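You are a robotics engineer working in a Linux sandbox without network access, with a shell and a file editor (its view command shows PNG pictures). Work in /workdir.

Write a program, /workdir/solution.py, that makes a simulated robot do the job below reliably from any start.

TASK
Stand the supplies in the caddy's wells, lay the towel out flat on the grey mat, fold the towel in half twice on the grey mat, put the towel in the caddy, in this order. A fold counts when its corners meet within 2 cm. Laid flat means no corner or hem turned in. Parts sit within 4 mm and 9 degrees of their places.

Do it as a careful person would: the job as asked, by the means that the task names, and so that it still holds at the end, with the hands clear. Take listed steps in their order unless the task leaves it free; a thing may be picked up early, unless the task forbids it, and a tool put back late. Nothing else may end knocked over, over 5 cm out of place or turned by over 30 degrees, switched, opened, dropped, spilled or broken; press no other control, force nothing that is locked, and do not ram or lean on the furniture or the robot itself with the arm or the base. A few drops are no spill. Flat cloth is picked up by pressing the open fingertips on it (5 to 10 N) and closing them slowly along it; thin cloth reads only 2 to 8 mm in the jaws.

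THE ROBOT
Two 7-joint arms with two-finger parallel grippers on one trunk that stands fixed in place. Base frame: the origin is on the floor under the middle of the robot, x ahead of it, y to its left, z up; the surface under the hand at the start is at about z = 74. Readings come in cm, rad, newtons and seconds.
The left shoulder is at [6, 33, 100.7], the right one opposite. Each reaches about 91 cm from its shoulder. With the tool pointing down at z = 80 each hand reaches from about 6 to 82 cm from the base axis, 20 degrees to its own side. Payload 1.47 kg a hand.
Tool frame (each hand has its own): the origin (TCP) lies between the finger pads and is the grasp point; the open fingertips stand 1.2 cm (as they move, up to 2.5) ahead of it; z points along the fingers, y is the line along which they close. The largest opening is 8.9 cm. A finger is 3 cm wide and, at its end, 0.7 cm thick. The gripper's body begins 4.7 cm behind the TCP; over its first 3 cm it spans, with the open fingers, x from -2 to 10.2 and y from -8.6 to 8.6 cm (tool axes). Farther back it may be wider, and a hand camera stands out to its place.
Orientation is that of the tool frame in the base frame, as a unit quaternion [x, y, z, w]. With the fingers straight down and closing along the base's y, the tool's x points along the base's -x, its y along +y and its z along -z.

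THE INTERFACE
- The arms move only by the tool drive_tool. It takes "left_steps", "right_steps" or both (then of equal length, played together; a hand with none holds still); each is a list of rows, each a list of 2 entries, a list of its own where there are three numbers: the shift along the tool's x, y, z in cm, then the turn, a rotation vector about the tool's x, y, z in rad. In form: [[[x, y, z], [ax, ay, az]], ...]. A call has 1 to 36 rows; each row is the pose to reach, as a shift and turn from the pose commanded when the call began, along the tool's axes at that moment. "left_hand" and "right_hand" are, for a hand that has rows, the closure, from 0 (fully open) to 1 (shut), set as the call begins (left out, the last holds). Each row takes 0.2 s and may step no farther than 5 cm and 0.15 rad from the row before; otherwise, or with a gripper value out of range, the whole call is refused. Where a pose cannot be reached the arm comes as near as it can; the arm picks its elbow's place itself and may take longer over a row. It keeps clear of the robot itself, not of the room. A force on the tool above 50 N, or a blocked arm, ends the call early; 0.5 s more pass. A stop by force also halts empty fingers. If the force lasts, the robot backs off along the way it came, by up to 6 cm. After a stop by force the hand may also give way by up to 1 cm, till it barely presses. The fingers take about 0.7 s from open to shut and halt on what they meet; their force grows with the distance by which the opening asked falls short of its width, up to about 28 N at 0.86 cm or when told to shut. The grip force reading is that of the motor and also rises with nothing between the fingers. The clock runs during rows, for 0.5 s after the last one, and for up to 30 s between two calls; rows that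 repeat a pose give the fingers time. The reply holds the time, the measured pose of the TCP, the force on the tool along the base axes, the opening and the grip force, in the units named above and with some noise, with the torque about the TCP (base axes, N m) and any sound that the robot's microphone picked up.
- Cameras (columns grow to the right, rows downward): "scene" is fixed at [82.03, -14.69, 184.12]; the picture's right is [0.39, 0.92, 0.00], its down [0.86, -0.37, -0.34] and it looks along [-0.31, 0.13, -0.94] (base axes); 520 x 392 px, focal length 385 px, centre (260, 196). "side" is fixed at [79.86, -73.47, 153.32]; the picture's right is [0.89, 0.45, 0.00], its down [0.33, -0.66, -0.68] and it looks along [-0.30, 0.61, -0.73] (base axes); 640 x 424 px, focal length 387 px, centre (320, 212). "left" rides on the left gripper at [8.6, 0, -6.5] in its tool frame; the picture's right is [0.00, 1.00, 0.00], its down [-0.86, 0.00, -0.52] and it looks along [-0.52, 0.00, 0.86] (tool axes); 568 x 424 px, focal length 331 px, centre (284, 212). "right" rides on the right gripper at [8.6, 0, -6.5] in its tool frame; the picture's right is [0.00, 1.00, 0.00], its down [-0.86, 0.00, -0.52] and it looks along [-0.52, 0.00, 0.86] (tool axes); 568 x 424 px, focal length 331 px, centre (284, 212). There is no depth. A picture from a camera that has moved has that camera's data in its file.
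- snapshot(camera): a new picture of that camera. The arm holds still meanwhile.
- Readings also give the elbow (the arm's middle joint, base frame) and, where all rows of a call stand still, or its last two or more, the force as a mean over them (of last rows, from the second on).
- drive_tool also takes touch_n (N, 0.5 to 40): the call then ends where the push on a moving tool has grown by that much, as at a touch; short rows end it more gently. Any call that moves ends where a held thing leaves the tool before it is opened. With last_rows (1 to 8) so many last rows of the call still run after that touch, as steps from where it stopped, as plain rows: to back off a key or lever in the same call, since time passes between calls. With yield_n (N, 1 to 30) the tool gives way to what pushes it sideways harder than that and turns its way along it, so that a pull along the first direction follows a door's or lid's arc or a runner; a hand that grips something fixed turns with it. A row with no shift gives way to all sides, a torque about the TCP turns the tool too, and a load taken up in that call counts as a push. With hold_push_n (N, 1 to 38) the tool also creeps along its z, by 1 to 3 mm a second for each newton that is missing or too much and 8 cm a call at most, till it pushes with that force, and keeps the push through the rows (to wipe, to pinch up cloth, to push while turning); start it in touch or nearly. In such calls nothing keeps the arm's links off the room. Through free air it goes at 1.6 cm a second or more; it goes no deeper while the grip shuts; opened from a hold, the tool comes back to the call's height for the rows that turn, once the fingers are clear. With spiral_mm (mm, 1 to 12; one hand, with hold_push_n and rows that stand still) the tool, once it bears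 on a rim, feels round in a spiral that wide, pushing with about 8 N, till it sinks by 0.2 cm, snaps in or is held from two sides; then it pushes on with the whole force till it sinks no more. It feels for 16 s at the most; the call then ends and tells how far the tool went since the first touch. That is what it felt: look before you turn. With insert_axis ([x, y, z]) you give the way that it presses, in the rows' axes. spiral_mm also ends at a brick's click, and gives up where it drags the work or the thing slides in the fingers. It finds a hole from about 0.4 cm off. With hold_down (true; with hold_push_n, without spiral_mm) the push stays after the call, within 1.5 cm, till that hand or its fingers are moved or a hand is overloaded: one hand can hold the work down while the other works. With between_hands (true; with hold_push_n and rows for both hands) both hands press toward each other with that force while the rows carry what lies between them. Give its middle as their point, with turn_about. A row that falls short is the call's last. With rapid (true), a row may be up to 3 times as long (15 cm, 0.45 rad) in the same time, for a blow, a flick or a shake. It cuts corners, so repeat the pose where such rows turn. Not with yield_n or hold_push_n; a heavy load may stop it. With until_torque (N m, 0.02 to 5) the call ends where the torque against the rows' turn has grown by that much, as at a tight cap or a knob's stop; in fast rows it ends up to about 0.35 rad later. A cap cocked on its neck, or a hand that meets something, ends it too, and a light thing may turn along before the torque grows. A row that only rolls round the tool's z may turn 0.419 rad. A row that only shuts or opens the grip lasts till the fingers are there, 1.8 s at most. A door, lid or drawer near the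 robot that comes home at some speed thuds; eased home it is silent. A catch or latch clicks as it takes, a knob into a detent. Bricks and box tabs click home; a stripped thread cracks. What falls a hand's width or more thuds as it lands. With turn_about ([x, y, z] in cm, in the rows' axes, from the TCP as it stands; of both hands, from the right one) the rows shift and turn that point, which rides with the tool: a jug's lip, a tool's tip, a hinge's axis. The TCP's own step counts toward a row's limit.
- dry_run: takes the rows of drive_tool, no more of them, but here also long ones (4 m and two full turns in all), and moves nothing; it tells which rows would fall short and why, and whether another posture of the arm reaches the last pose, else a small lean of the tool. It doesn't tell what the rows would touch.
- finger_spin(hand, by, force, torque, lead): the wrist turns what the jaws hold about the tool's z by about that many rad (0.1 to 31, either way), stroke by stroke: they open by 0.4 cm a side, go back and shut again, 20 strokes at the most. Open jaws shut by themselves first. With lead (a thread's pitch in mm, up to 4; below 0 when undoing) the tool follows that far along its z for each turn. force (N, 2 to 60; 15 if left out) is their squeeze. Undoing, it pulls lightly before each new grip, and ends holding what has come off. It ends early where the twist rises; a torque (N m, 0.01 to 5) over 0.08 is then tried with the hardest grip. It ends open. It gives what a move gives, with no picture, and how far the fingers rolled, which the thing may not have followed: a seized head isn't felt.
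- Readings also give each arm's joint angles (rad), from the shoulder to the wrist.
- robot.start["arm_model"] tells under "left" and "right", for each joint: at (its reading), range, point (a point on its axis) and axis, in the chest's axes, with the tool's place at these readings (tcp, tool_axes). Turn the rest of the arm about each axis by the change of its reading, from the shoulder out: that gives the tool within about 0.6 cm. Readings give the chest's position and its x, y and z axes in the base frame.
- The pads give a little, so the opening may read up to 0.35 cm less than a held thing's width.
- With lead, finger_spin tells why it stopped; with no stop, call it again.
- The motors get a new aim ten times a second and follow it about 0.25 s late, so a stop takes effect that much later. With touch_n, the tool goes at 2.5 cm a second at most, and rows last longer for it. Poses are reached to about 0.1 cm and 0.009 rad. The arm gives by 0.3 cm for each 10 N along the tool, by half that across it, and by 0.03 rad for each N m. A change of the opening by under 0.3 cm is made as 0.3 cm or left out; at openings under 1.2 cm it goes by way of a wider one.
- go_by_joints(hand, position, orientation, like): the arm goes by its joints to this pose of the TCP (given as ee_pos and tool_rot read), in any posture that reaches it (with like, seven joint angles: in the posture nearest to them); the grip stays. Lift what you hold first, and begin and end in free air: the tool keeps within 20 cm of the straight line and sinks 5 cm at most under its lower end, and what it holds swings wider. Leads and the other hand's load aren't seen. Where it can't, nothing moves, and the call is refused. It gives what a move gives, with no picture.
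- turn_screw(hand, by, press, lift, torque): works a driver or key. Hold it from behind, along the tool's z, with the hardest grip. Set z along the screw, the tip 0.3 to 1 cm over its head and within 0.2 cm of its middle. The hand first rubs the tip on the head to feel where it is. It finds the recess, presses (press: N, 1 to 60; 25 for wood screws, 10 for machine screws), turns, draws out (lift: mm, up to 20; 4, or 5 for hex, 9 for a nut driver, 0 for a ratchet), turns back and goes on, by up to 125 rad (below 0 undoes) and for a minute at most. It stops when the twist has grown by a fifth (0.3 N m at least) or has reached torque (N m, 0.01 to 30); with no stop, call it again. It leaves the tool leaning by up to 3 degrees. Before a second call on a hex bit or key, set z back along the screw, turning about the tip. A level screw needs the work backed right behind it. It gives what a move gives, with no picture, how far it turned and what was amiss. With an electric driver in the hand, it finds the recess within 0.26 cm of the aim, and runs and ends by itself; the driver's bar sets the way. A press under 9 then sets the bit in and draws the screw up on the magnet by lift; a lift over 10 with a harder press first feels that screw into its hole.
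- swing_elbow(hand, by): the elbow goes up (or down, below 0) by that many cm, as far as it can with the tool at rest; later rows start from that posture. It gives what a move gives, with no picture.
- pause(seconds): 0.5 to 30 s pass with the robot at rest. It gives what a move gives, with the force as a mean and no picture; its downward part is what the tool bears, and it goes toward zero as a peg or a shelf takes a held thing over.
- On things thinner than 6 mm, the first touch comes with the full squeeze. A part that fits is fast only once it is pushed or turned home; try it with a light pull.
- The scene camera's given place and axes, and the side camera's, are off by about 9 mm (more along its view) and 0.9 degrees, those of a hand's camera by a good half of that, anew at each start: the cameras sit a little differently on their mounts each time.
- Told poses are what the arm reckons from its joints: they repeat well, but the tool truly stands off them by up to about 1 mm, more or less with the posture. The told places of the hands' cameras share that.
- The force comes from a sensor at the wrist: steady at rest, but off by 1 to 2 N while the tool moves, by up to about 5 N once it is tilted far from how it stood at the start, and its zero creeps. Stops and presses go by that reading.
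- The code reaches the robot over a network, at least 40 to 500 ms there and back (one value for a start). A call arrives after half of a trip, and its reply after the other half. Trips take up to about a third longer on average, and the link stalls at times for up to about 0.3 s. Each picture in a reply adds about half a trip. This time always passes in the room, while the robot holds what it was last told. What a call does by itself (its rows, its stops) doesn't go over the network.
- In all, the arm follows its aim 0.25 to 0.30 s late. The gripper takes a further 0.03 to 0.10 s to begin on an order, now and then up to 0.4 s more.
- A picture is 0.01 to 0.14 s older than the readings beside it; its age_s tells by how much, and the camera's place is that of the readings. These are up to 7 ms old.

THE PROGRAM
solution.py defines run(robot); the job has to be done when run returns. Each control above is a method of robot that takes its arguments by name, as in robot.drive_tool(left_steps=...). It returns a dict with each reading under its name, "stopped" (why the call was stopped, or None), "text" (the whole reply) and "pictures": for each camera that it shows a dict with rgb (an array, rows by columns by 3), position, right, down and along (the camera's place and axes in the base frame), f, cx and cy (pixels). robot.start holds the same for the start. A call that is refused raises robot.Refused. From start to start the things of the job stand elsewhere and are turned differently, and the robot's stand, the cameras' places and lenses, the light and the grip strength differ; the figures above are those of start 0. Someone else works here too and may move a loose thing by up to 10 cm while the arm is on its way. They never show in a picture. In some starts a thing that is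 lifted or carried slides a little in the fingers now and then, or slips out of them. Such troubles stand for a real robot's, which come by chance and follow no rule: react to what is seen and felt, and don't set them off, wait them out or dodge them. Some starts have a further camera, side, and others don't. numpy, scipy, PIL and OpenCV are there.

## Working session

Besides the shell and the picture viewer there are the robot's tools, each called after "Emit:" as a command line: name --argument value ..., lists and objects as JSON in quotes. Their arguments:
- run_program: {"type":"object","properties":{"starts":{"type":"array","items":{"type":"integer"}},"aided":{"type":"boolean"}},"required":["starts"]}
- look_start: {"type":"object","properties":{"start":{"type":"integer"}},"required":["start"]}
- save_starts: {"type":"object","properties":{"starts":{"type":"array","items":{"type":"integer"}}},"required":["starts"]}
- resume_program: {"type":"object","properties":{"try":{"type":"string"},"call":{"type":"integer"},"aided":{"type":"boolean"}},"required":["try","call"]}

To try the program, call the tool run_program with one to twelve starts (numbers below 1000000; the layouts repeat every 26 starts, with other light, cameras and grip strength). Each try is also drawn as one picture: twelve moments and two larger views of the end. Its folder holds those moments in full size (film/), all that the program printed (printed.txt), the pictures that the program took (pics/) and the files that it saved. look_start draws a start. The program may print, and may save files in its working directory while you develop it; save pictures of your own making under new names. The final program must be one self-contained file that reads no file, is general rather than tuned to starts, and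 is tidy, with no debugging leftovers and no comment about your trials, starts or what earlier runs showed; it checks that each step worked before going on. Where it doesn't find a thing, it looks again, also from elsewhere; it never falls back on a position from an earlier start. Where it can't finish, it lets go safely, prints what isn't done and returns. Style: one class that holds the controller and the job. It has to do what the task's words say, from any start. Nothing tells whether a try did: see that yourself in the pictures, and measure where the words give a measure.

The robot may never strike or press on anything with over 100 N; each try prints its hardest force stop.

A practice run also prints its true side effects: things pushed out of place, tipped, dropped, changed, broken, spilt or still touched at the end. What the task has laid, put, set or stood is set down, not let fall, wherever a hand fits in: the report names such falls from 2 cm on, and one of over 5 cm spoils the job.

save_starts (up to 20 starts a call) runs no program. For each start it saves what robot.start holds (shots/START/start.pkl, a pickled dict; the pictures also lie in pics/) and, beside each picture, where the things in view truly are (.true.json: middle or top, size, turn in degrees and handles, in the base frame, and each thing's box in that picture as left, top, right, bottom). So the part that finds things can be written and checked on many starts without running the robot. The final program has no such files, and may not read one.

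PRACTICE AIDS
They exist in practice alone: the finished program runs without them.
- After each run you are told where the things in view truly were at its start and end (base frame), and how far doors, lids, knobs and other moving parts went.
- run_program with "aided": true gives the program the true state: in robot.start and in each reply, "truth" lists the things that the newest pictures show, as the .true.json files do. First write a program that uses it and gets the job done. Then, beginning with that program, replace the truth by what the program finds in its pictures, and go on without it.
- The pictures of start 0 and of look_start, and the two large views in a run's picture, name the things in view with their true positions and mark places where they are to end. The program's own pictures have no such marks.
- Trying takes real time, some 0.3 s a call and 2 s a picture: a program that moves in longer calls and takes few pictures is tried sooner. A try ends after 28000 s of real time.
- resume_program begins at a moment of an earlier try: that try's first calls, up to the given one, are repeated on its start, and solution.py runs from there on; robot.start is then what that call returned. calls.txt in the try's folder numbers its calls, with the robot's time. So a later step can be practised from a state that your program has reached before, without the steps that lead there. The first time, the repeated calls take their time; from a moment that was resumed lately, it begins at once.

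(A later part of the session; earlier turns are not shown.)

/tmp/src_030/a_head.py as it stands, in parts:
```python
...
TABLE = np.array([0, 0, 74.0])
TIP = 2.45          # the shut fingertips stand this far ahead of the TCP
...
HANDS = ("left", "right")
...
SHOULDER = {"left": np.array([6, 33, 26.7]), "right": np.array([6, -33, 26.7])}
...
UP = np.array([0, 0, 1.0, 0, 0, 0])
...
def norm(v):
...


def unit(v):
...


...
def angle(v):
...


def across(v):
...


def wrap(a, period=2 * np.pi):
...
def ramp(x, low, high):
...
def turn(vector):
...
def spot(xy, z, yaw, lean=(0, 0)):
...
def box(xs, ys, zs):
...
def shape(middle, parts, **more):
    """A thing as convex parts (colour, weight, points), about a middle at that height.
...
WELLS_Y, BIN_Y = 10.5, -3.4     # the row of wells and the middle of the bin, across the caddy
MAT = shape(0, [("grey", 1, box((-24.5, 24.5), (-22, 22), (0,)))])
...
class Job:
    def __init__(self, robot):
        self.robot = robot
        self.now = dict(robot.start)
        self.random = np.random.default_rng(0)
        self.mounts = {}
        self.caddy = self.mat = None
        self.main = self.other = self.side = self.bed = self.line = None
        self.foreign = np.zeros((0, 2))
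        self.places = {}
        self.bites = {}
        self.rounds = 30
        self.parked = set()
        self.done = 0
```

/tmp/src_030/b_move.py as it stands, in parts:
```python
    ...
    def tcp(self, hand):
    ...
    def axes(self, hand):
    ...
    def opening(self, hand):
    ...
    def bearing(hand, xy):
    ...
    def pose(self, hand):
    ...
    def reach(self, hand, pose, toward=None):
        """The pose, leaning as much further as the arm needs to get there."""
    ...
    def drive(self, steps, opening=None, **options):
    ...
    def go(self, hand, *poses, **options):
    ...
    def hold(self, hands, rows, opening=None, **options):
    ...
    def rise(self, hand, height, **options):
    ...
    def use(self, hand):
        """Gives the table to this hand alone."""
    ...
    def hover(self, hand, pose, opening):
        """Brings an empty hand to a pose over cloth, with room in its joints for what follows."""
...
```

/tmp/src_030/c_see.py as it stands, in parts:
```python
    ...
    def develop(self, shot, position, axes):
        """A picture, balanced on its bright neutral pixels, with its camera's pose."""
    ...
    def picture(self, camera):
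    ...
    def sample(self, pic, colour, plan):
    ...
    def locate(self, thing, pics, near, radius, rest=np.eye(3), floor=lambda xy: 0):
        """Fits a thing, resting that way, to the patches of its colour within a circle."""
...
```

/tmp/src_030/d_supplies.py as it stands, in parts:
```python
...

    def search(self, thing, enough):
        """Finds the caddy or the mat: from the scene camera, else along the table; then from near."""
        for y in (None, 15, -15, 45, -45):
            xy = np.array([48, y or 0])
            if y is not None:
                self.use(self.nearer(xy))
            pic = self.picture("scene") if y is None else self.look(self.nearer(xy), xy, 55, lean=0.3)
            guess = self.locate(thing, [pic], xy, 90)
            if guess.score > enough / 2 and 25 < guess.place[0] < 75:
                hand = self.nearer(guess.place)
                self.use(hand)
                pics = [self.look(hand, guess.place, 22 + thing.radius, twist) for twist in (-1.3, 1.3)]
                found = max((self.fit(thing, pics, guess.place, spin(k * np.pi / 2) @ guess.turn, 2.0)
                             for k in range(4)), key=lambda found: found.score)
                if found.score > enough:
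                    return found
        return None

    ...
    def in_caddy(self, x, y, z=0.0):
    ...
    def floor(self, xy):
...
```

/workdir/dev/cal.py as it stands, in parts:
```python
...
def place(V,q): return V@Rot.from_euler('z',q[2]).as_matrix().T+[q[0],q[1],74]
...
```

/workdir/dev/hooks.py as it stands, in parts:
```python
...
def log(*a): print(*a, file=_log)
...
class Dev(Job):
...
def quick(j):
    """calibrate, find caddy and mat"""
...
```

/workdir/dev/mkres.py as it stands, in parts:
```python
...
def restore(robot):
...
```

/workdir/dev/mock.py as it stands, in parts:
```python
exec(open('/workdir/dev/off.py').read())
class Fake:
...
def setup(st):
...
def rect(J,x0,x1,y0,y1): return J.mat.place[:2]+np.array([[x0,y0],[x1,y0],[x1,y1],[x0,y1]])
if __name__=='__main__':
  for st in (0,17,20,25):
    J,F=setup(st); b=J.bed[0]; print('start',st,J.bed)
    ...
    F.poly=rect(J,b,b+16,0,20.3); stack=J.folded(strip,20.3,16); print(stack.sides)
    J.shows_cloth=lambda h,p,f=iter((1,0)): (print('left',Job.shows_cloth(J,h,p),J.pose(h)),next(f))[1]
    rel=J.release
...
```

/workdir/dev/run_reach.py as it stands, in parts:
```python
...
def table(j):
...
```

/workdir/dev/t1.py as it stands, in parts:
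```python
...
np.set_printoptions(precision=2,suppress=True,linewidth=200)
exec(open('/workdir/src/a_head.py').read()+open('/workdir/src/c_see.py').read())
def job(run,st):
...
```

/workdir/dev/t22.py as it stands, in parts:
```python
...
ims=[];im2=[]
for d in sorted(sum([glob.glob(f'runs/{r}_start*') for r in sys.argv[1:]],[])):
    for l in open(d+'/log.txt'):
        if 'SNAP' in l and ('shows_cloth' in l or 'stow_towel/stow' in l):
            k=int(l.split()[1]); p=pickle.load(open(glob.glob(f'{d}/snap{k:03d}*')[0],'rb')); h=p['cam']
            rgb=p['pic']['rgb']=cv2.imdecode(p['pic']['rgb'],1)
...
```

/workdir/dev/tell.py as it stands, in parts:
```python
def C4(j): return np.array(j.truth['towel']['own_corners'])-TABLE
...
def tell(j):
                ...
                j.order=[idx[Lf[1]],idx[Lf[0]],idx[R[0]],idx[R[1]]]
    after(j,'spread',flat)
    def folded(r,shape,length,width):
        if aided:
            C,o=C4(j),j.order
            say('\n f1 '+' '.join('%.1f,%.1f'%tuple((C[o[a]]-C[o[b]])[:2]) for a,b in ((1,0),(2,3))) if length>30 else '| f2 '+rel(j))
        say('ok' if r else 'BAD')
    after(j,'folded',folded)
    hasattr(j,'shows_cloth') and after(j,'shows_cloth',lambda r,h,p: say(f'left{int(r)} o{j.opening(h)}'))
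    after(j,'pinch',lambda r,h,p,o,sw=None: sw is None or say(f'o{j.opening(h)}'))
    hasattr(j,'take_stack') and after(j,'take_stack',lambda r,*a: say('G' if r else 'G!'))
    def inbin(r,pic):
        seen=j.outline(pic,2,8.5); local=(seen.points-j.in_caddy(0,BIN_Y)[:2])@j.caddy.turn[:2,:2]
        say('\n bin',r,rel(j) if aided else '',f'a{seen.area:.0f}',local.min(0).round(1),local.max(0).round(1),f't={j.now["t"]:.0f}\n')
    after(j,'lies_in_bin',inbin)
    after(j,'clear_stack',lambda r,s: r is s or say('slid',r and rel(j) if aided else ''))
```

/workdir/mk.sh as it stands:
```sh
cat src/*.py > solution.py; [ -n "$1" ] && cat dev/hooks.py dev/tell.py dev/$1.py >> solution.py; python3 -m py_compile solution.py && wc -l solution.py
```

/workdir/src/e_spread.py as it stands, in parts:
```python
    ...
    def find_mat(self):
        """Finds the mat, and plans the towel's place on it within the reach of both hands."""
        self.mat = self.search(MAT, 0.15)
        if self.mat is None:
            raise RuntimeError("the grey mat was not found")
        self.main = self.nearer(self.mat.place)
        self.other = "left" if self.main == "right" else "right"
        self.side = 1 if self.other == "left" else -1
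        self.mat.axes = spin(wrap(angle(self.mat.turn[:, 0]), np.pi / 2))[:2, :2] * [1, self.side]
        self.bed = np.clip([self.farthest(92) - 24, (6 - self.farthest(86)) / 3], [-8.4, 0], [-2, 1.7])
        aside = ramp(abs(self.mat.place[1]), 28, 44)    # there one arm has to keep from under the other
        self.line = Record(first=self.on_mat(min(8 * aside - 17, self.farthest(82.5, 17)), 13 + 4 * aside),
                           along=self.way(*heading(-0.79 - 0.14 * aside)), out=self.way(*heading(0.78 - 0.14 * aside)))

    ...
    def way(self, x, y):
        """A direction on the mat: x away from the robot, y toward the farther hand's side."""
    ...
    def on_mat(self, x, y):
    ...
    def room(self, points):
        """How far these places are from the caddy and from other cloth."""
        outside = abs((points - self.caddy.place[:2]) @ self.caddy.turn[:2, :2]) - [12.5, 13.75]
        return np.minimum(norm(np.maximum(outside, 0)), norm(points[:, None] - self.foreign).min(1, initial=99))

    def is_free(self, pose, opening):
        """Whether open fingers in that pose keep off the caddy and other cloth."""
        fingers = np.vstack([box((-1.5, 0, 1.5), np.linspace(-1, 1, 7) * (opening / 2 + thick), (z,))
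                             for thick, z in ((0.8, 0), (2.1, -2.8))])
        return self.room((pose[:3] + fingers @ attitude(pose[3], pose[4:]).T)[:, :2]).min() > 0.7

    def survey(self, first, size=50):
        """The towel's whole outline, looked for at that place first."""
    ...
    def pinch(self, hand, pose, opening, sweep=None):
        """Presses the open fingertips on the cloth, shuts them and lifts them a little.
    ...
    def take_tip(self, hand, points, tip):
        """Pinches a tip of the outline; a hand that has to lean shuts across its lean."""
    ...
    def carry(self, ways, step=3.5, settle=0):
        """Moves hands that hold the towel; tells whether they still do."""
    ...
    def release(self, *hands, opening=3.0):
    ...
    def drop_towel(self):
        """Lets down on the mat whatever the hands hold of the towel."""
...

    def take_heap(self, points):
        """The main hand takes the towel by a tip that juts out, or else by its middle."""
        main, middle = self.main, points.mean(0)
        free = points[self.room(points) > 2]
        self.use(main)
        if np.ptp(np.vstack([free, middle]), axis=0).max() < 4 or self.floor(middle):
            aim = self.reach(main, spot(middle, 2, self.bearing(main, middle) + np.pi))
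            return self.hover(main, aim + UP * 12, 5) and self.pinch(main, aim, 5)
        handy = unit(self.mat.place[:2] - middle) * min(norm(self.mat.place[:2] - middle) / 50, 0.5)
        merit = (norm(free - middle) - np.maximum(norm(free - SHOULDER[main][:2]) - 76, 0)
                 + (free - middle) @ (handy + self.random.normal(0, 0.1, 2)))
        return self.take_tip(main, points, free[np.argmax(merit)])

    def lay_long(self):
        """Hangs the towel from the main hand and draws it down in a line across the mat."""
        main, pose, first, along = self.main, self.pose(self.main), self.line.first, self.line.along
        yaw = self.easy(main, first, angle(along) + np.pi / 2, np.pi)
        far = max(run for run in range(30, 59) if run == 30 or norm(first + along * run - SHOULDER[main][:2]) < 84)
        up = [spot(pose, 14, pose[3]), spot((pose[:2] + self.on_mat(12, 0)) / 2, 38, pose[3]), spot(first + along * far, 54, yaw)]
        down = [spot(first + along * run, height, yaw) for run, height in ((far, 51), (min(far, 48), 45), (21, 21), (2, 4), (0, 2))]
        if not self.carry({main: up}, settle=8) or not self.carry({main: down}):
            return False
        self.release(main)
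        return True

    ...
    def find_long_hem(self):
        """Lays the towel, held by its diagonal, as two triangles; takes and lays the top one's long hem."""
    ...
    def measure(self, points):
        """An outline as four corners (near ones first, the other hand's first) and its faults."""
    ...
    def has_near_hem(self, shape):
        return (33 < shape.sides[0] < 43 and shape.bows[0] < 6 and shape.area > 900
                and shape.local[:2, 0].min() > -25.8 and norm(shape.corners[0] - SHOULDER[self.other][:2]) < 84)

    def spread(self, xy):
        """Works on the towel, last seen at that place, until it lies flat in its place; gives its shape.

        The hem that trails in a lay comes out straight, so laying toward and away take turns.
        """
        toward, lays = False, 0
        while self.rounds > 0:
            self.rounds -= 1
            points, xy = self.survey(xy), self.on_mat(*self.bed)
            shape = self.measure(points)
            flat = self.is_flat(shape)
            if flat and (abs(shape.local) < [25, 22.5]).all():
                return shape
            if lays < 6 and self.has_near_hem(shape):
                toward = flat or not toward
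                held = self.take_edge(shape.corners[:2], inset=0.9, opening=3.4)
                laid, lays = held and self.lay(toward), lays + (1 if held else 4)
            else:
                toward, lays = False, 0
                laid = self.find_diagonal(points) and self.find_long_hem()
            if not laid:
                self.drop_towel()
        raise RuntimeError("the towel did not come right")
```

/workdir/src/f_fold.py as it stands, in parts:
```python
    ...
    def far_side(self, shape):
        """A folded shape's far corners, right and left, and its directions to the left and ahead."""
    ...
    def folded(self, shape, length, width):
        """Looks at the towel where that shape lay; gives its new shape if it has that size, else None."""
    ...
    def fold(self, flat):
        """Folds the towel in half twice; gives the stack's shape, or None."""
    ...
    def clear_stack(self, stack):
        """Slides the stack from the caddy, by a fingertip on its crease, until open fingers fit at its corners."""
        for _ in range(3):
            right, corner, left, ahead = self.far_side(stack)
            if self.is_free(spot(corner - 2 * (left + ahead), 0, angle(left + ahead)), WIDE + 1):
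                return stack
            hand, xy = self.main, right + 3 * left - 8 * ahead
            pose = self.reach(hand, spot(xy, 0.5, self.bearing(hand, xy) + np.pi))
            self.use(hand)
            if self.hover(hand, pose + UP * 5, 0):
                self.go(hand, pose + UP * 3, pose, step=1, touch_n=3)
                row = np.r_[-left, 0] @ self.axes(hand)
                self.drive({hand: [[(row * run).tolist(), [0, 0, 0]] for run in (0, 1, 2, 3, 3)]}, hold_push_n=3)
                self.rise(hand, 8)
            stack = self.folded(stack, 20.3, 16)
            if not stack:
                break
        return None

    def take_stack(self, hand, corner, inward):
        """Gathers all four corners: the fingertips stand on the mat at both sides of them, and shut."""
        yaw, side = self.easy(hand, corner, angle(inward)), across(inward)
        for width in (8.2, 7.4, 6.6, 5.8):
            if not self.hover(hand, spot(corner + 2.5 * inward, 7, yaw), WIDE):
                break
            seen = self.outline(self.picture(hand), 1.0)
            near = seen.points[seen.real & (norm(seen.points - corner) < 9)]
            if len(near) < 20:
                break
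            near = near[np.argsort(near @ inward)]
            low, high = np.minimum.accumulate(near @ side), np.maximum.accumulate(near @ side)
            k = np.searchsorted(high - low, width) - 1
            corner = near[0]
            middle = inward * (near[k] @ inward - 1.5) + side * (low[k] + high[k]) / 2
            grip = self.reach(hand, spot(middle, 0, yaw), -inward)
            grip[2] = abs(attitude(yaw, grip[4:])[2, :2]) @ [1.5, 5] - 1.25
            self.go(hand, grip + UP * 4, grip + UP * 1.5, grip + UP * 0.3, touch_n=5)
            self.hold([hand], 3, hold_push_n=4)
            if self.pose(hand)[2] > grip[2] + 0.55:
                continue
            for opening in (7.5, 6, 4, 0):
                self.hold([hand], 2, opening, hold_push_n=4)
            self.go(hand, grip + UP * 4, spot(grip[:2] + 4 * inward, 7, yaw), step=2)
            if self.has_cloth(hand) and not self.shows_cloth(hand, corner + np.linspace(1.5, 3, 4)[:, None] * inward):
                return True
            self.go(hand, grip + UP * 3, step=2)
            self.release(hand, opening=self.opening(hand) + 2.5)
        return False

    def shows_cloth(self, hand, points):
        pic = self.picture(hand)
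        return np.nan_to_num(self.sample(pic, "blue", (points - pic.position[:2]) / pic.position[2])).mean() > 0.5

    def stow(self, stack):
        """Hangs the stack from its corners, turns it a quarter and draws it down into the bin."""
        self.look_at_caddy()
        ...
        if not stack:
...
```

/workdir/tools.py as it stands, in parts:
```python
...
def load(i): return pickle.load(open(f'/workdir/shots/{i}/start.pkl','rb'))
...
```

View /workdir/v/b.png

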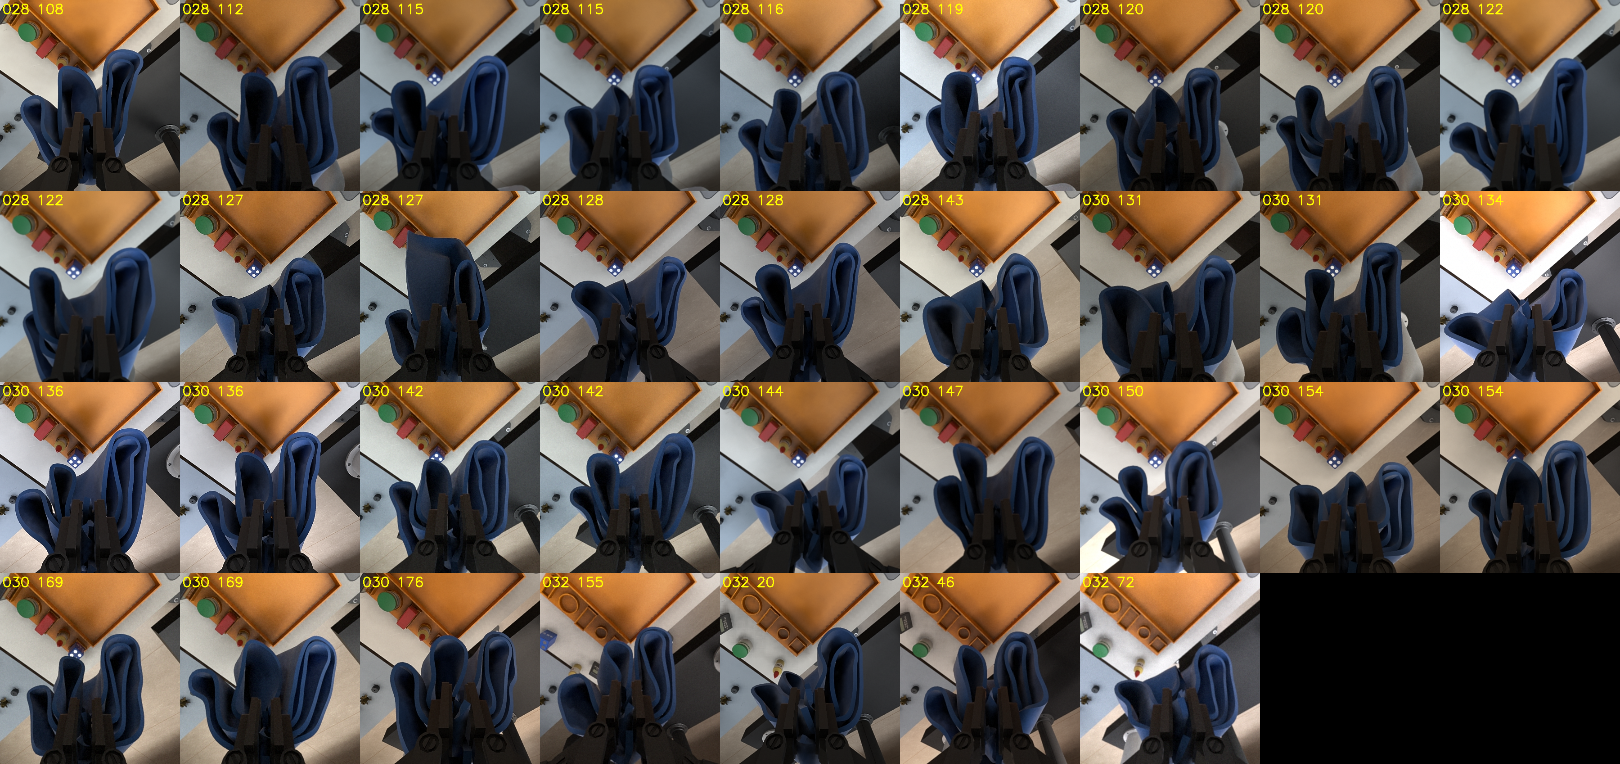

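```bash
cd /workdir && cp -r src /tmp/src_032 && python3 - <<'E'
import re
def sub(f,a,b):
    s=open(f).read(); assert s.count(a)==1,(f,a,s.count(a)); open(f,'w').write(s.replace(a,b))
d,e,f='src/d_supplies.py','src/e_spread.py','src/f_fold.py'
sub(d,'''    def search(self, thing, enough):
        """Finds the caddy or the mat: from the scene camera, else along the table; then from near."""
        for y in (None, 15, -15, 45, -45):
''','''    def search(self, thing, enough, near=np.array([48, 0]), radius=90):
        """Finds the caddy or the mat in a circle: from the scene camera, else along the table; then from near."""
        for y in (None, *sorted((15, -15, 45, -45), key=lambda y: abs(y - near[1]))):
''')
sub(d,'''            guess = self.locate(thing, [pic], xy, 90)
            if guess.score > enough / 2 and 25 < guess.place[0] < 75:
''','''            guess = self.locate(thing, [pic], near, radius)
            if guess.score > enough / 2 and 25 < guess.place[0] < 75 and norm(guess.place[:2] - near[:2]) < radius:
''')
sub(e,'''        """Finds the mat, and plans the towel's place on it within the reach of both hands."""
        self.mat = self.search(MAT, 0.15)
''','''        """Finds the mat, beside the bin first, and plans the towel's place on it within both hands' reach."""
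        self.mat = self.search(MAT, 0.15, self.in_caddy(0, -40), 30) or self.search(MAT, 0.25)
''')
sub(e,'''        """How far these places are from the caddy and from other cloth."""
        outside = abs((points - self.caddy.place[:2]) @ self.caddy.turn[:2, :2]) - [12.5, 13.75]
        return np.minimum(norm(np.maximum(outside, 0)), norm(points[:, None] - self.foreign).min(1, initial=99))
''','''        """How far these places are from the caddy, from other cloth and from overhanging the table."""
        outside = abs((points - self.caddy.place[:2]) @ self.caddy.turn[:2, :2]) - [12.5, 13.75]
        return np.min([norm(np.maximum(outside, 0)), norm(points[:, None] - self.foreign).min(1, initial=99),
                       (points - self.on_mat(-29, 0)) @ self.way(1, 0)], 0)
''')
sub(e,'''        """Whether open fingers in that pose keep off the caddy and other cloth."""
''','''        """Whether open fingers have room in that pose."""
''')
s=open(e).read(); i=s.index('    def take_heap'); j=s.index('    def lay_long')
open(e,'w').write(s[:i]+'''    def take_heap(self, points):
        """The main hand takes the towel by a tip that juts out, or else by its middle."""
        main, middle = self.main, points.mean(0)
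        free = points[self.room(points) > 2]
        self.use(main)
        handy = unit(self.mat.place[:2] - middle) * min(norm(self.mat.place[:2] - middle) / 50, 0.5)
        for _ in range(3):
            if np.ptp(np.vstack([free, middle]), axis=0).max() < 4 or self.floor(middle):
                break
            tip = free[np.argmax(norm(free - middle) - np.maximum(norm(free - SHOULDER[main][:2]) - 76, 0)
                                 + (free - middle) @ (handy + self.random.normal(0, 0.1, 2)))]
            if self.take_tip(main, points, tip):
                return True
            free = free[norm(free - tip) > 12]
        aim = self.reach(main, spot(middle, 2, self.bearing(main, middle) + np.pi))
        return self.hover(main, aim + UP * 12, 5) and self.pinch(main, aim, 5)

'''+s[j:])
sub(e,'shape.local[:2, 0].min() > -25.8','shape.local[:2, 0].min() > -27.5')
sub(e,'''        toward, lays = False, 0
        while self.rounds > 0:
''','''        toward, lays = False, 0
        bounds = [25, 22.5] + ramp(self.bed[0], -6, -8.4) * np.array([1.6, 0.7])    # wider at the limit of reach
        while self.rounds > 0:
''')
sub(e,'(abs(shape.local) < [25, 22.5]).all()','(abs(shape.local) < bounds).all()')
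sub('src/a_head.py','self.rounds = 30','self.rounds = 40')
sub(f,'''            stack = self.folded(stack, 20.3, 16)
            if not stack:
                break
''','''            before, stack = stack, self.folded(stack, 20.3, 16)
            if not stack or (stack.sides - before.sides).max() > 0.8:
                break
''')
sub(f,'not self.shows_cloth(hand, corner + np.linspace(1.5, 3, 4)[:, None] * inward)','not self.shows_loose_layer(hand)')
s=open(f).read(); i=s.index('    def shows_cloth'); j=s.index('    def stow(')
open(f,'w').write(s[:i]+'''    def shows_loose_layer(self, hand):
        """Whether cloth shows just ahead of the shut fingertips."""
        pic, ahead = self.picture(hand), box((2.2, 3), np.linspace(-0.6, 0.6, 7), (TIP,))
        rays = self.tcp(hand) + ahead @ self.axes(hand).T - pic.position
        return np.nan_to_num(self.sample(pic, "blue", rays[:, :2] / -rays[:, 2:])).mean() > 0.2

'''+s[j:])
E
sed -i "s/'shows_cloth'/'shows_loose_layer'/g" dev/hooks.py dev/tell.py; sed -i "s/lambda r,h,p: say(f'left/lambda r,h: say(f'left/" dev/tell.py
sed -i "s/J.shows_cloth=lambda h,p,f/J.shows_loose_layer=lambda h,f/; s/Job.shows_cloth(J,h,p)/Job.shows_loose_layer(J,h)/" dev/mock.py
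python3 dev/mock.py 2>&1 | tail -22 | cut -c1-150; cat dev/res_f2.py dev/queue.txt
cat > dev/t23.py <<'E'
exec(open('/workdir/dev/off.py').read())
import pickle
res=[]
for d in sorted(sum([glob.glob(f'runs/{r}_start*') for r in sys.argv[1:]],[])):
    for l in open(d+'/log.txt'):
        if 'SNAP' in l and 'scene find_mat' in l:
            k=int(l.split()[1]); p=pickle.load(open(glob.glob(f'{d}/snap{k:03d}*')[0],'rb')); shot=p['pic']; shot['rgb']=cv2.imdecode(shot['rgb'],1)
            J=Job(Record(start={})); P=J.develop(shot,shot['position']-TABLE,np.column_stack([shot['right'],shot['down'],shot['along']]))
            T=p['truth']; c=np.array(T['caddy']['top'][:2])+[0,3.4]; m=np.array(T['grey mat']['top'][:2])
            g=J.locate(MAT,[P],c+[0,-40],30); print(d[5:].replace('_start',' '),f'{norm(g.place[:2]-m):.1f} {g.score:.2f}',end=' | ')
E
python3 dev/t23.py 028 030 032
```

```text
left True [ 55.54 -38.08   7.     3.93  -0.     0.  ]
release at [ 8.3  -6.    1.    2.36  0.   -0.  ] 0.96061621387986
stow False
True
out True
release at [ 0.24 -0.06  4.    3.52 -0.    0.  ] -0.0
['spares case', 'cell tester', 'receiver battery', 'grease pot', 'shaft oiler'] 339.7999999999998
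start 25 [-8.4  1.7]
heap True
[ 39.93 -42.2 ] [ 0.6 -0.8] [0.8 0.6]
diag True
hem False
hem False
smooth [39.61 31.19 39.57 31.16]
f1 True
f2 True
[20.17 15.82 20.23 15.91]
stow False
True
out True
release at [ 0.19 -0.04  4.    3.35 -0.    0.  ] -0.0
['spares case', 'cell tester', 'receiver battery', 'grease pot', 'shaft oiler'] 325.39999999999986
def variant():
    import fcntl,json
    with open('/workdir/dev/queue.txt','r+') as f:
        fcntl.flock(f,fcntl.LOCK_EX); L=f.read().splitlines(); f.seek(0); f.truncate(); f.write('\n'.join(L[1:])+'\n')
    print(L[0],'at',time.strftime('%M:%S')); return eval('dict('+L[0]+')')
def stow(self, stack, hang=-.6, end=0., low=1.0, opens=(3,4.5,6), pos=(7.0,-5.3), **k):
    _, corner, left, ahead = self.far_side(stack)
    hand, inward = self.nearer(corner + [0, 7]), -unit(left + ahead)
    self.use(hand)
    if not self.take_stack(hand, corner, inward):
        return False
    yaw = self.pose(hand)[3]
    turned = yaw + wrap(angle(self.caddy.turn[:, 0]) - angle(ahead) - np.pi / 2)
    def over_bin(run, height, lean=0.0):
        back = self.caddy.turn[:2, :2] @ [-0.79, 0.61]
        return spot(self.in_caddy(pos[0], BIN_Y + pos[1])[:2] + back * run, height, turned, back * lean)
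    up = spot(corner + 20 * inward, 22, yaw, inward*hang), spot(corner + 24 * inward, 30, yaw, inward*hang)
    if not self.carry({hand: [*up, over_bin(21, 31, hang)]}, 3, settle=4): return False
    side_snap(self)
    down = over_bin(22, 28, hang), over_bin(22, 24, hang), over_bin(15, 18, hang), over_bin(3, low+2.5, (hang+end)/2), over_bin(0, low, end)
    if not self.carry({hand: down}, 2): return False
    self.picture(hand); say('held',rel(self),np.round(self.now[hand+'_ft_force'],1))
    for o in opens[:-1]: self.hold([hand],2,o)
    self.release(hand, opening=opens[-1])
    return self.lies_in_bin(self.look_at_caddy())
def run(robot):
    v=variant(); g=v.get
    j=restore(robot); strip=j.measure(j.survey(j.on_mat(5,0),46))
    C=C4(j); far=np.argsort(-C[:,1]); L,R=far[:2],far[2:]
    L=L[np.argsort(C[L,2])]; R=R[np.argsort(-C[R,2])]; j.order=[*L,*R]
    first,last,left,ahead=j.far_side(strip)
    ok=j.take_corner(j.main,first,left,-ahead,inset=g('inset',1.0),opening=g('op',3.6),tilt=g('tilt',.15),aside=6,sweep=g('sweep',1))
    j.picture(j.main); say(ok,j.opening(j.main))
    j.swing({j.main:(last,-g('ax',5.3)*ahead-g('short',3.0)*left)},10,2.5,[unit(ahead+left)])
    stack=j.folded(strip,20.3,16)
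    if stack and 'hang' in v: stow(j,stack,**v)
    print(round(time.time()-j.t0))

028 108 1.8 0.37 | 028 112 1.2 0.59 | 028 115 1.1 0.63 | 028 116 0.8 0.56 | 028 119 2.6 0.69 | 028 120 1.7 0.70 | 028 122 2.5 0.38 | 028 124 0.8 0.55 | 028 127 2.7 0.64 | 028 128 3.2 0.57 | 028 129 0.4 0.68 | 028 143 1.1 0.58 | 030 131 0.9 0.66 | 030 134 1.5 0.57 | 030 136 1.5 0.47 | 030 142 0.7 0.39 | 030 144 0.9 0.63 | 030 147 0.9 0.54 | 030 150 1.9 0.39 | 030 154 0.4 0.52 | 030 155 0.5 0.54 | 030 169 3.0 0.38 | 030 176 2.1 0.42 | 030 181 2.6 0.41 | 032 103 2.2 0.53 | 032 129 0.4 0.68 | 032 155 0.5 0.55 | 032 181 2.6 0.46 | 032 20 3.0 0.37 | 032 25 1.8 0.62 | 032 46 0.3 0.45 | 032 51 3.3 0.63 | 032 72 0.7 0.57 | 032 77 2.7 0.42 | 
```

```bash
cd /workdir && cat > dev/res_bin.py <<'E'
def variant():
    import fcntl,json
    with open('/workdir/dev/queue.txt','r+') as f:
        fcntl.flock(f,fcntl.LOCK_EX); L=f.read().splitlines(); f.seek(0); f.truncate(); f.write('\n'.join(L[1:])+'\n')
    print(L[0]); return eval('dict('+L[0]+')')
def run(robot):
    v=variant(); g=v.get
    j=restore(robot); hand=min(HANDS,key=lambda h:j.opening(h)); turned=j.pose(hand)[3]
    def over_bin(run, height, side=0, twist=0, lean=0):
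        return spot(j.in_caddy(8.3 - 0.79 * run+.61*side, BIN_Y - 6 + 0.61 * run+.79*side), height, turned+twist, np.array([.79,-.61])*lean)
    down=[over_bin(*x) for x in g('first',((20,28),(20,24),(14,18)))+g('down',((3,3.5),(0,1)))]
    j.carry({hand:down},g('step',2))
    for o in g('opens',(2.5,3.7)): j.hold([hand],2,o)
    j.release(hand,opening=g('last',4.8))
    def tellit():
        j.picture(hand); C=C4(j)-j.in_caddy(0,BIN_Y); print('R%.1f'%norm(C[:,None,:2]-C[:,:2]).max(),*C[np.argsort(C[:,2])].round(1))
    tellit()
    for stroke in g('strokes',()):
        (a,b,n)=stroke; A,B=over_bin(a[0],1.5,a[1]),over_bin(b[0],1.5,b[1])
        j.go(hand,A+UP*6,opening=g('so',0)); j.go(hand,A+UP*3,A-UP,step=1,touch_n=n)
        row=np.r_[(B-A)[:2],0]@j.axes(hand); k=int(norm(row))+2
        j.drive({hand:[[(row*s).tolist(),[0,0,0]] for s in np.linspace(0,1,k)]},hold_push_n=n); j.rise(hand,11,opening=4.8)
        tellit()
    print(round(time.time()-j.t0))
E
for r in 032_start20 030_start131 030_start154 028_start143 032_start155; do n=$(grep "SNAP.*stow_towel/stow" runs/$r/log.txt | awk '{print $2}'); for k in $n; do echo $r snap $k $(grep snapshot runs/$r/calls.txt | sed -n $((k+1))p); done; done
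python3 dev/mkres.py 032_start20 res_bin; printf 'base=1\ndown=((5,7.5),(1.2,4.5))\n' > dev/queue.txt
```

```text
032_start20 snap 39 201 408.8 s snapshot
030_start131 snap 68 291 609.7 s snapshot
030_start131 snap 104 504 1031.3 s snapshot
030_start154 snap 61 238 479.7 s snapshot
030_start154 snap 88 395 813.7 s snapshot
028_start143 snap 76 358 705.2 s snapshot
032_start155 snap 53 278 615.1 s snapshot
```

Emit:
resume_program --try "032_start20" --call 201 --aided true

```text
start 20: the program ran to its end; ended at 424 s after 7 calls; force stops 0; side effects: none; picture: runs/033_start20/film.png
truly, at the start (base frame, cm): receiver battery middle [62.4, 5.2, 76.8], turned 92.0 degrees; shaft oiler middle [29.1, 2.7, 78.1], turned -62.0 degrees; spares case middle [55.0, 3.0, 76.3], turned -164.0 degrees; grease pot middle [39.8, 5.1, 76.3], turned 91.0 degrees; cell tester middle [46.9, 2.3, 77.2], turned 133.0 degrees; towel middle [68.8, -21.1, 76.4], its own corners [[70.8, -13.6, 74.3], [61.6, -20.3, 74.5], [61.8, -33.4, 74.6], [75.1, -13.4, 76.4]], 22% lying open; grey mat top [49.0, -54.2, 74.0], turned 90.0 degrees; caddy top [39.5, -19.6, 74.4], turned 90.0 degrees; pond caddy middle [39.5, -16.2, 75.5], turned -90.0 degrees; scrap tray middle [50.5, 21.0, 75.5], turned -90.0 degrees; knurled nut middle [33.5, 21.0, 74.9], turned -90.0 degrees; chipped propeller middle [33.5, 28.0, 75.3], turned -90.0 degrees
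truly, at the end (base frame, cm): receiver battery middle [62.4, 5.2, 76.8], turned 92.0 degrees; shaft oiler middle [29.1, 2.7, 78.1], turned -62.0 degrees; spares case middle [55.0, 3.0, 76.3], turned -164.0 degrees; grease pot middle [39.8, 5.1, 76.3], turned 91.0 degrees; cell tester middle [46.9, 2.3, 77.2], turned 133.0 degrees; towel middle [39.8, -17.9, 76.5], its own corners [[38.2, -12.6, 74.7], [26.8, -21.8, 74.3], [43.0, -19.3, 74.7], [44.8, -30.9, 79.4]], 34% lying open; grey mat top [49.0, -54.2, 74.0], turned 90.0 degrees; caddy top [39.8, -19.7, 74.4], turned 90.0 degrees; pond caddy middle [39.7, -16.3, 75.5], turned -90.0 degrees
base=1
R20.2 [-12.7  -2.2   0.3] [-1.3  7.   0.7] [3.5 0.3 0.7] [  5.3 -11.3   5.4]
48
```

Emit:
resume_program --try "032_start20" --call 201 --aided true

```text
start 20: the program ran to its end; ended at 423 s after 7 calls; force stops 0; side effects: none; picture: runs/034_start20/film.png
truly, at the start (base frame, cm): receiver battery middle [62.4, 5.2, 76.8], turned 92.0 degrees; shaft oiler middle [29.1, 2.7, 78.1], turned -62.0 degrees; spares case middle [55.0, 3.0, 76.3], turned -164.0 degrees; grease pot middle [39.8, 5.1, 76.3], turned 91.0 degrees; cell tester middle [46.9, 2.3, 77.2], turned 133.0 degrees; towel middle [68.8, -21.1, 76.4], its own corners [[70.8, -13.6, 74.3], [61.6, -20.3, 74.5], [61.8, -33.4, 74.6], [75.1, -13.4, 76.4]], 22% lying open; grey mat top [49.0, -54.2, 74.0], turned 90.0 degrees; caddy top [39.5, -19.6, 74.4], turned 90.0 degrees; pond caddy middle [39.5, -16.2, 75.5], turned -90.0 degrees; scrap tray middle [50.5, 21.0, 75.5], turned -90.0 degrees; knurled nut middle [33.5, 21.0, 74.9], turned -90.0 degrees; chipped propeller middle [33.5, 28.0, 75.3], turned -90.0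 degrees
truly, at the end (base frame, cm): receiver battery middle [62.4, 5.2, 76.8], turned 92.0 degrees; shaft oiler middle [29.1, 2.7, 78.1], turned -62.0 degrees; spares case middle [55.0, 3.0, 76.3], turned -164.0 degrees; grease pot middle [39.8, 5.1, 76.3], turned 91.0 degrees; cell tester middle [46.9, 2.3, 77.2], turned 133.0 degrees; towel middle [38.3, -17.7, 76.6], its own corners [[34.9, -13.1, 74.7], [26.7, -21.5, 74.3], [40.8, -20.0, 74.7], [47.9, -33.9, 79.5]], 33% lying open; grey mat top [49.0, -54.2, 74.0], turned 90.0 degrees; caddy top [39.5, -19.6, 74.4], turned 90.0 degrees; pond caddy middle [39.5, -16.2, 75.5], turned -90.0 degrees; propeller nozzle middle [36.5, 54.0, 75.8], turned -90.0 degrees; spinner nut middle [33.5, 41.0, 75.2], turned -90.0 degrees; knurled nut middle [33.5, 35.0, 74.9], turned -90.0 degrees
down=((5,7.5),(1.2,4.5))
R24.6 [-12.8  -1.9   0.3] [-4.6  6.5  0.7] [ 1.3 -0.4  0.7] [  8.4 -14.3   5.5]
37
```

```bash
cd /workdir && cat > dev/run_cycle.py <<'E'
def cycles(j,stack):
    _,corner,left,ahead=j.far_side(stack)
    hand="left" if norm(corner-SHOULDER["left"][:2])<69 and j.mat.place[1]>-40 else "right"
    j.use(hand); k=int(j.now['t']*10)%3
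    centre=j.on_mat(j.bed[0]+5,3*j.side); o=j.order
    def state():
        j.picture(hand); C=C4(j)[o]; M=np.array([[*left,0],[*-ahead,0],[0,0,1]])
        return (C-np.r_[centre,0])@M.T
    R=lambda C: norm(C[:,None,:2]-C[:,:2]).max()
    S0=state(); print('\nR0 %.1f'%R(S0),end=' ')
    while True:
        inward=-unit(left+ahead)
        if not j.take_stack(hand,corner,inward): return
        yaw=j.pose(hand)[3]; new=j.way(1,0); turned=yaw+wrap(angle(new)-angle(ahead)); ahead,left=new,across(new)
        at=lambda x,y,z: spot(centre+x*left-y*ahead,z-.4,turned)
        over=lambda run,z: at(8.3-.79*run,-6+.61*run,z)
        up=spot(corner+20*inward,22,yaw),spot(corner+24*inward,30,yaw)
        if not j.carry({hand:[*up,over(20,31)]},3,settle=4): return
        k+=1; v=k%3
        end=(((3,3.5),(0,1)),((4,6.5),(.7,3.8)),((5.5,9),(2,6.2)))[v]
        if not j.carry({hand:[over(*x) for x in ((20,28),(20,24),(14,18),*end)]},2): return
        for op in (2.5,3.7): j.hold([hand],2,op)
        j.release(hand,opening=4.8)
        S1=state()
        pats=[at(10-x,-8+y,z) for x,y in ((8,6),(6,6),(4,6),(2,6),(6,3),(4,3),(2,2.5)) for z in (5,1.7,1.7,5)]
        j.go(hand,pats[0]+UP*3,opening=0); j.go(hand,*pats,step=2.5); j.rise(hand,11,opening=4.8)
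        S2=state()
        log('CYCLE',v,*[S.ravel().round(2).tolist() for S in (S0,S1,S2)]); say('v%d %.1f %.1f,'%(v,R(S1),R(S2))); S0=S2
        if R(S2)>4: return
        corner=C4(j)[:,:2].mean(0)
def run(robot):
    j=Dev(robot); j.cap=1000; tell(j)
    def take(hand,corner,inward,f=Job.take_stack): 
        return f(j,hand,corner,inward)
    j.take_stack=take; j.shows_loose_layer=lambda h: Job.shows_loose_layer(j,h) and (say('LOOSE') or True)
    try:
        quick(j); xy=j.in_caddy(28,-5)
        while True:
            stack=j.fold(j.spread(xy)); stack=stack and j.clear_stack(stack)
            if stack: cycles(j,stack)
            j.drop_towel(); xy=j.on_mat(*j.bed)
    except TimeUp: say('TIME')
    except RuntimeError as e: say('ERR',e)
    print({n:j.notes.count(n) for n in set(j.notes)})
E
sh mk.sh run_cycle; cat > /tmp/m2.py <<'E'
exec(open('/workdir/dev/mock.py').read().split("if __name__")[0])
J,F=setup(0); b=J.bed[0]
def log(*a): print(*a)
def say(*a): print(*a)
n=[0]
def C4(j):
    n[0]+=1
    if n[0]>8: raise SystemExit
    return np.r_[J.on_mat(b+16,20),0]+np.random.rand(4,3)
exec(open('/workdir/dev/run_cycle.py').read())
F.poly=rect(J,b,b+16,0,20.3); stack=J.measure(J.survey(J.on_mat(0,0))); J.order=[0,1,2,3]; J.shows_loose_layer=lambda h:False
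cycles(J,stack); print(J.now['t'])
E
python3 /tmp/m2.py | cut -c1-150; python3 - <<'E'
exec(open('/workdir/dev/mock.py').read().split("if __name__")[0])
J,F=setup(25); first,along,out=J.line.first,J.line.along,J.line.out
F.poly=np.array([first+along*a+out*o for a,o in ((0,-3),(19.4,21.6),(25.3,17),(31.2,21.6),(50.6,-3))])
J.stretch=lambda pair,most,g=Job.stretch: (g(J,pair,most),most-4)[1]
for n in ('take_tip','lay','hem_line','spot_corner','aim'):
    def w(*a,g=getattr(J,n),n=n,**k):
        r=g(*a,**k); print(n,r); return r
    setattr(J,n,w)
J.take_tip(J.main,F.poly,F.poly[-1]); J.take_tip(J.other,F.poly,first); print(J.find_long_hem())
E
```

```text
1525 solution.py

R0 1.0 CYCLE 2 [17.72, -11.58, 0.13, 17.22, -11.28, 0.43, 17.07, -11.61, 0.05, 18.02, -11.89, 0.8] [17.41, -11.46, 0.82, 17.84, -11.41, 0.89, 17.47, -
v2 0.7 0.9,
CYCLE 0 [17.56, -11.17, 0.9, 17.21, -11.84, 0.89, 17.8, -11.17, 0.66, 17.84, -11.69, 0.54] [17.43, -11.94, 0.82, 17.71, -11.17, 0.78, 17.76, -11.83, 0
v0 1.0 0.9,
aim None
take_tip False
aim [ 38.56 -44.68   1.76   1.43   0.17  -0.61]
spot_corner None
take_tip False
False<string>:32: RuntimeWarning: invalid value encountered in divide
```

```bash
cd /workdir && mv src /tmp/src_new && cp -r /tmp/src_032 src && sed "s/J.shows_loose_layer=lambda h,f/J.shows_cloth=lambda h,p,f/; s/Job.shows_loose_layer(J,h)/0/; s/(0,17,20,25)/(25,)/" dev/mock.py > /tmp/mock_old.py && python3 /tmp/mock_old.py 2>&1 | grep hem; rm -r src; mv /tmp/src_new src; grep -c shows_loose src/f_fold.py; tail -3 solution.py
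```

```text
hem False
hem False
2
    except TimeUp: say('TIME')
    except RuntimeError as e: say('ERR',e)
    print({n:j.notes.count(n) for n in set(j.notes)})
```

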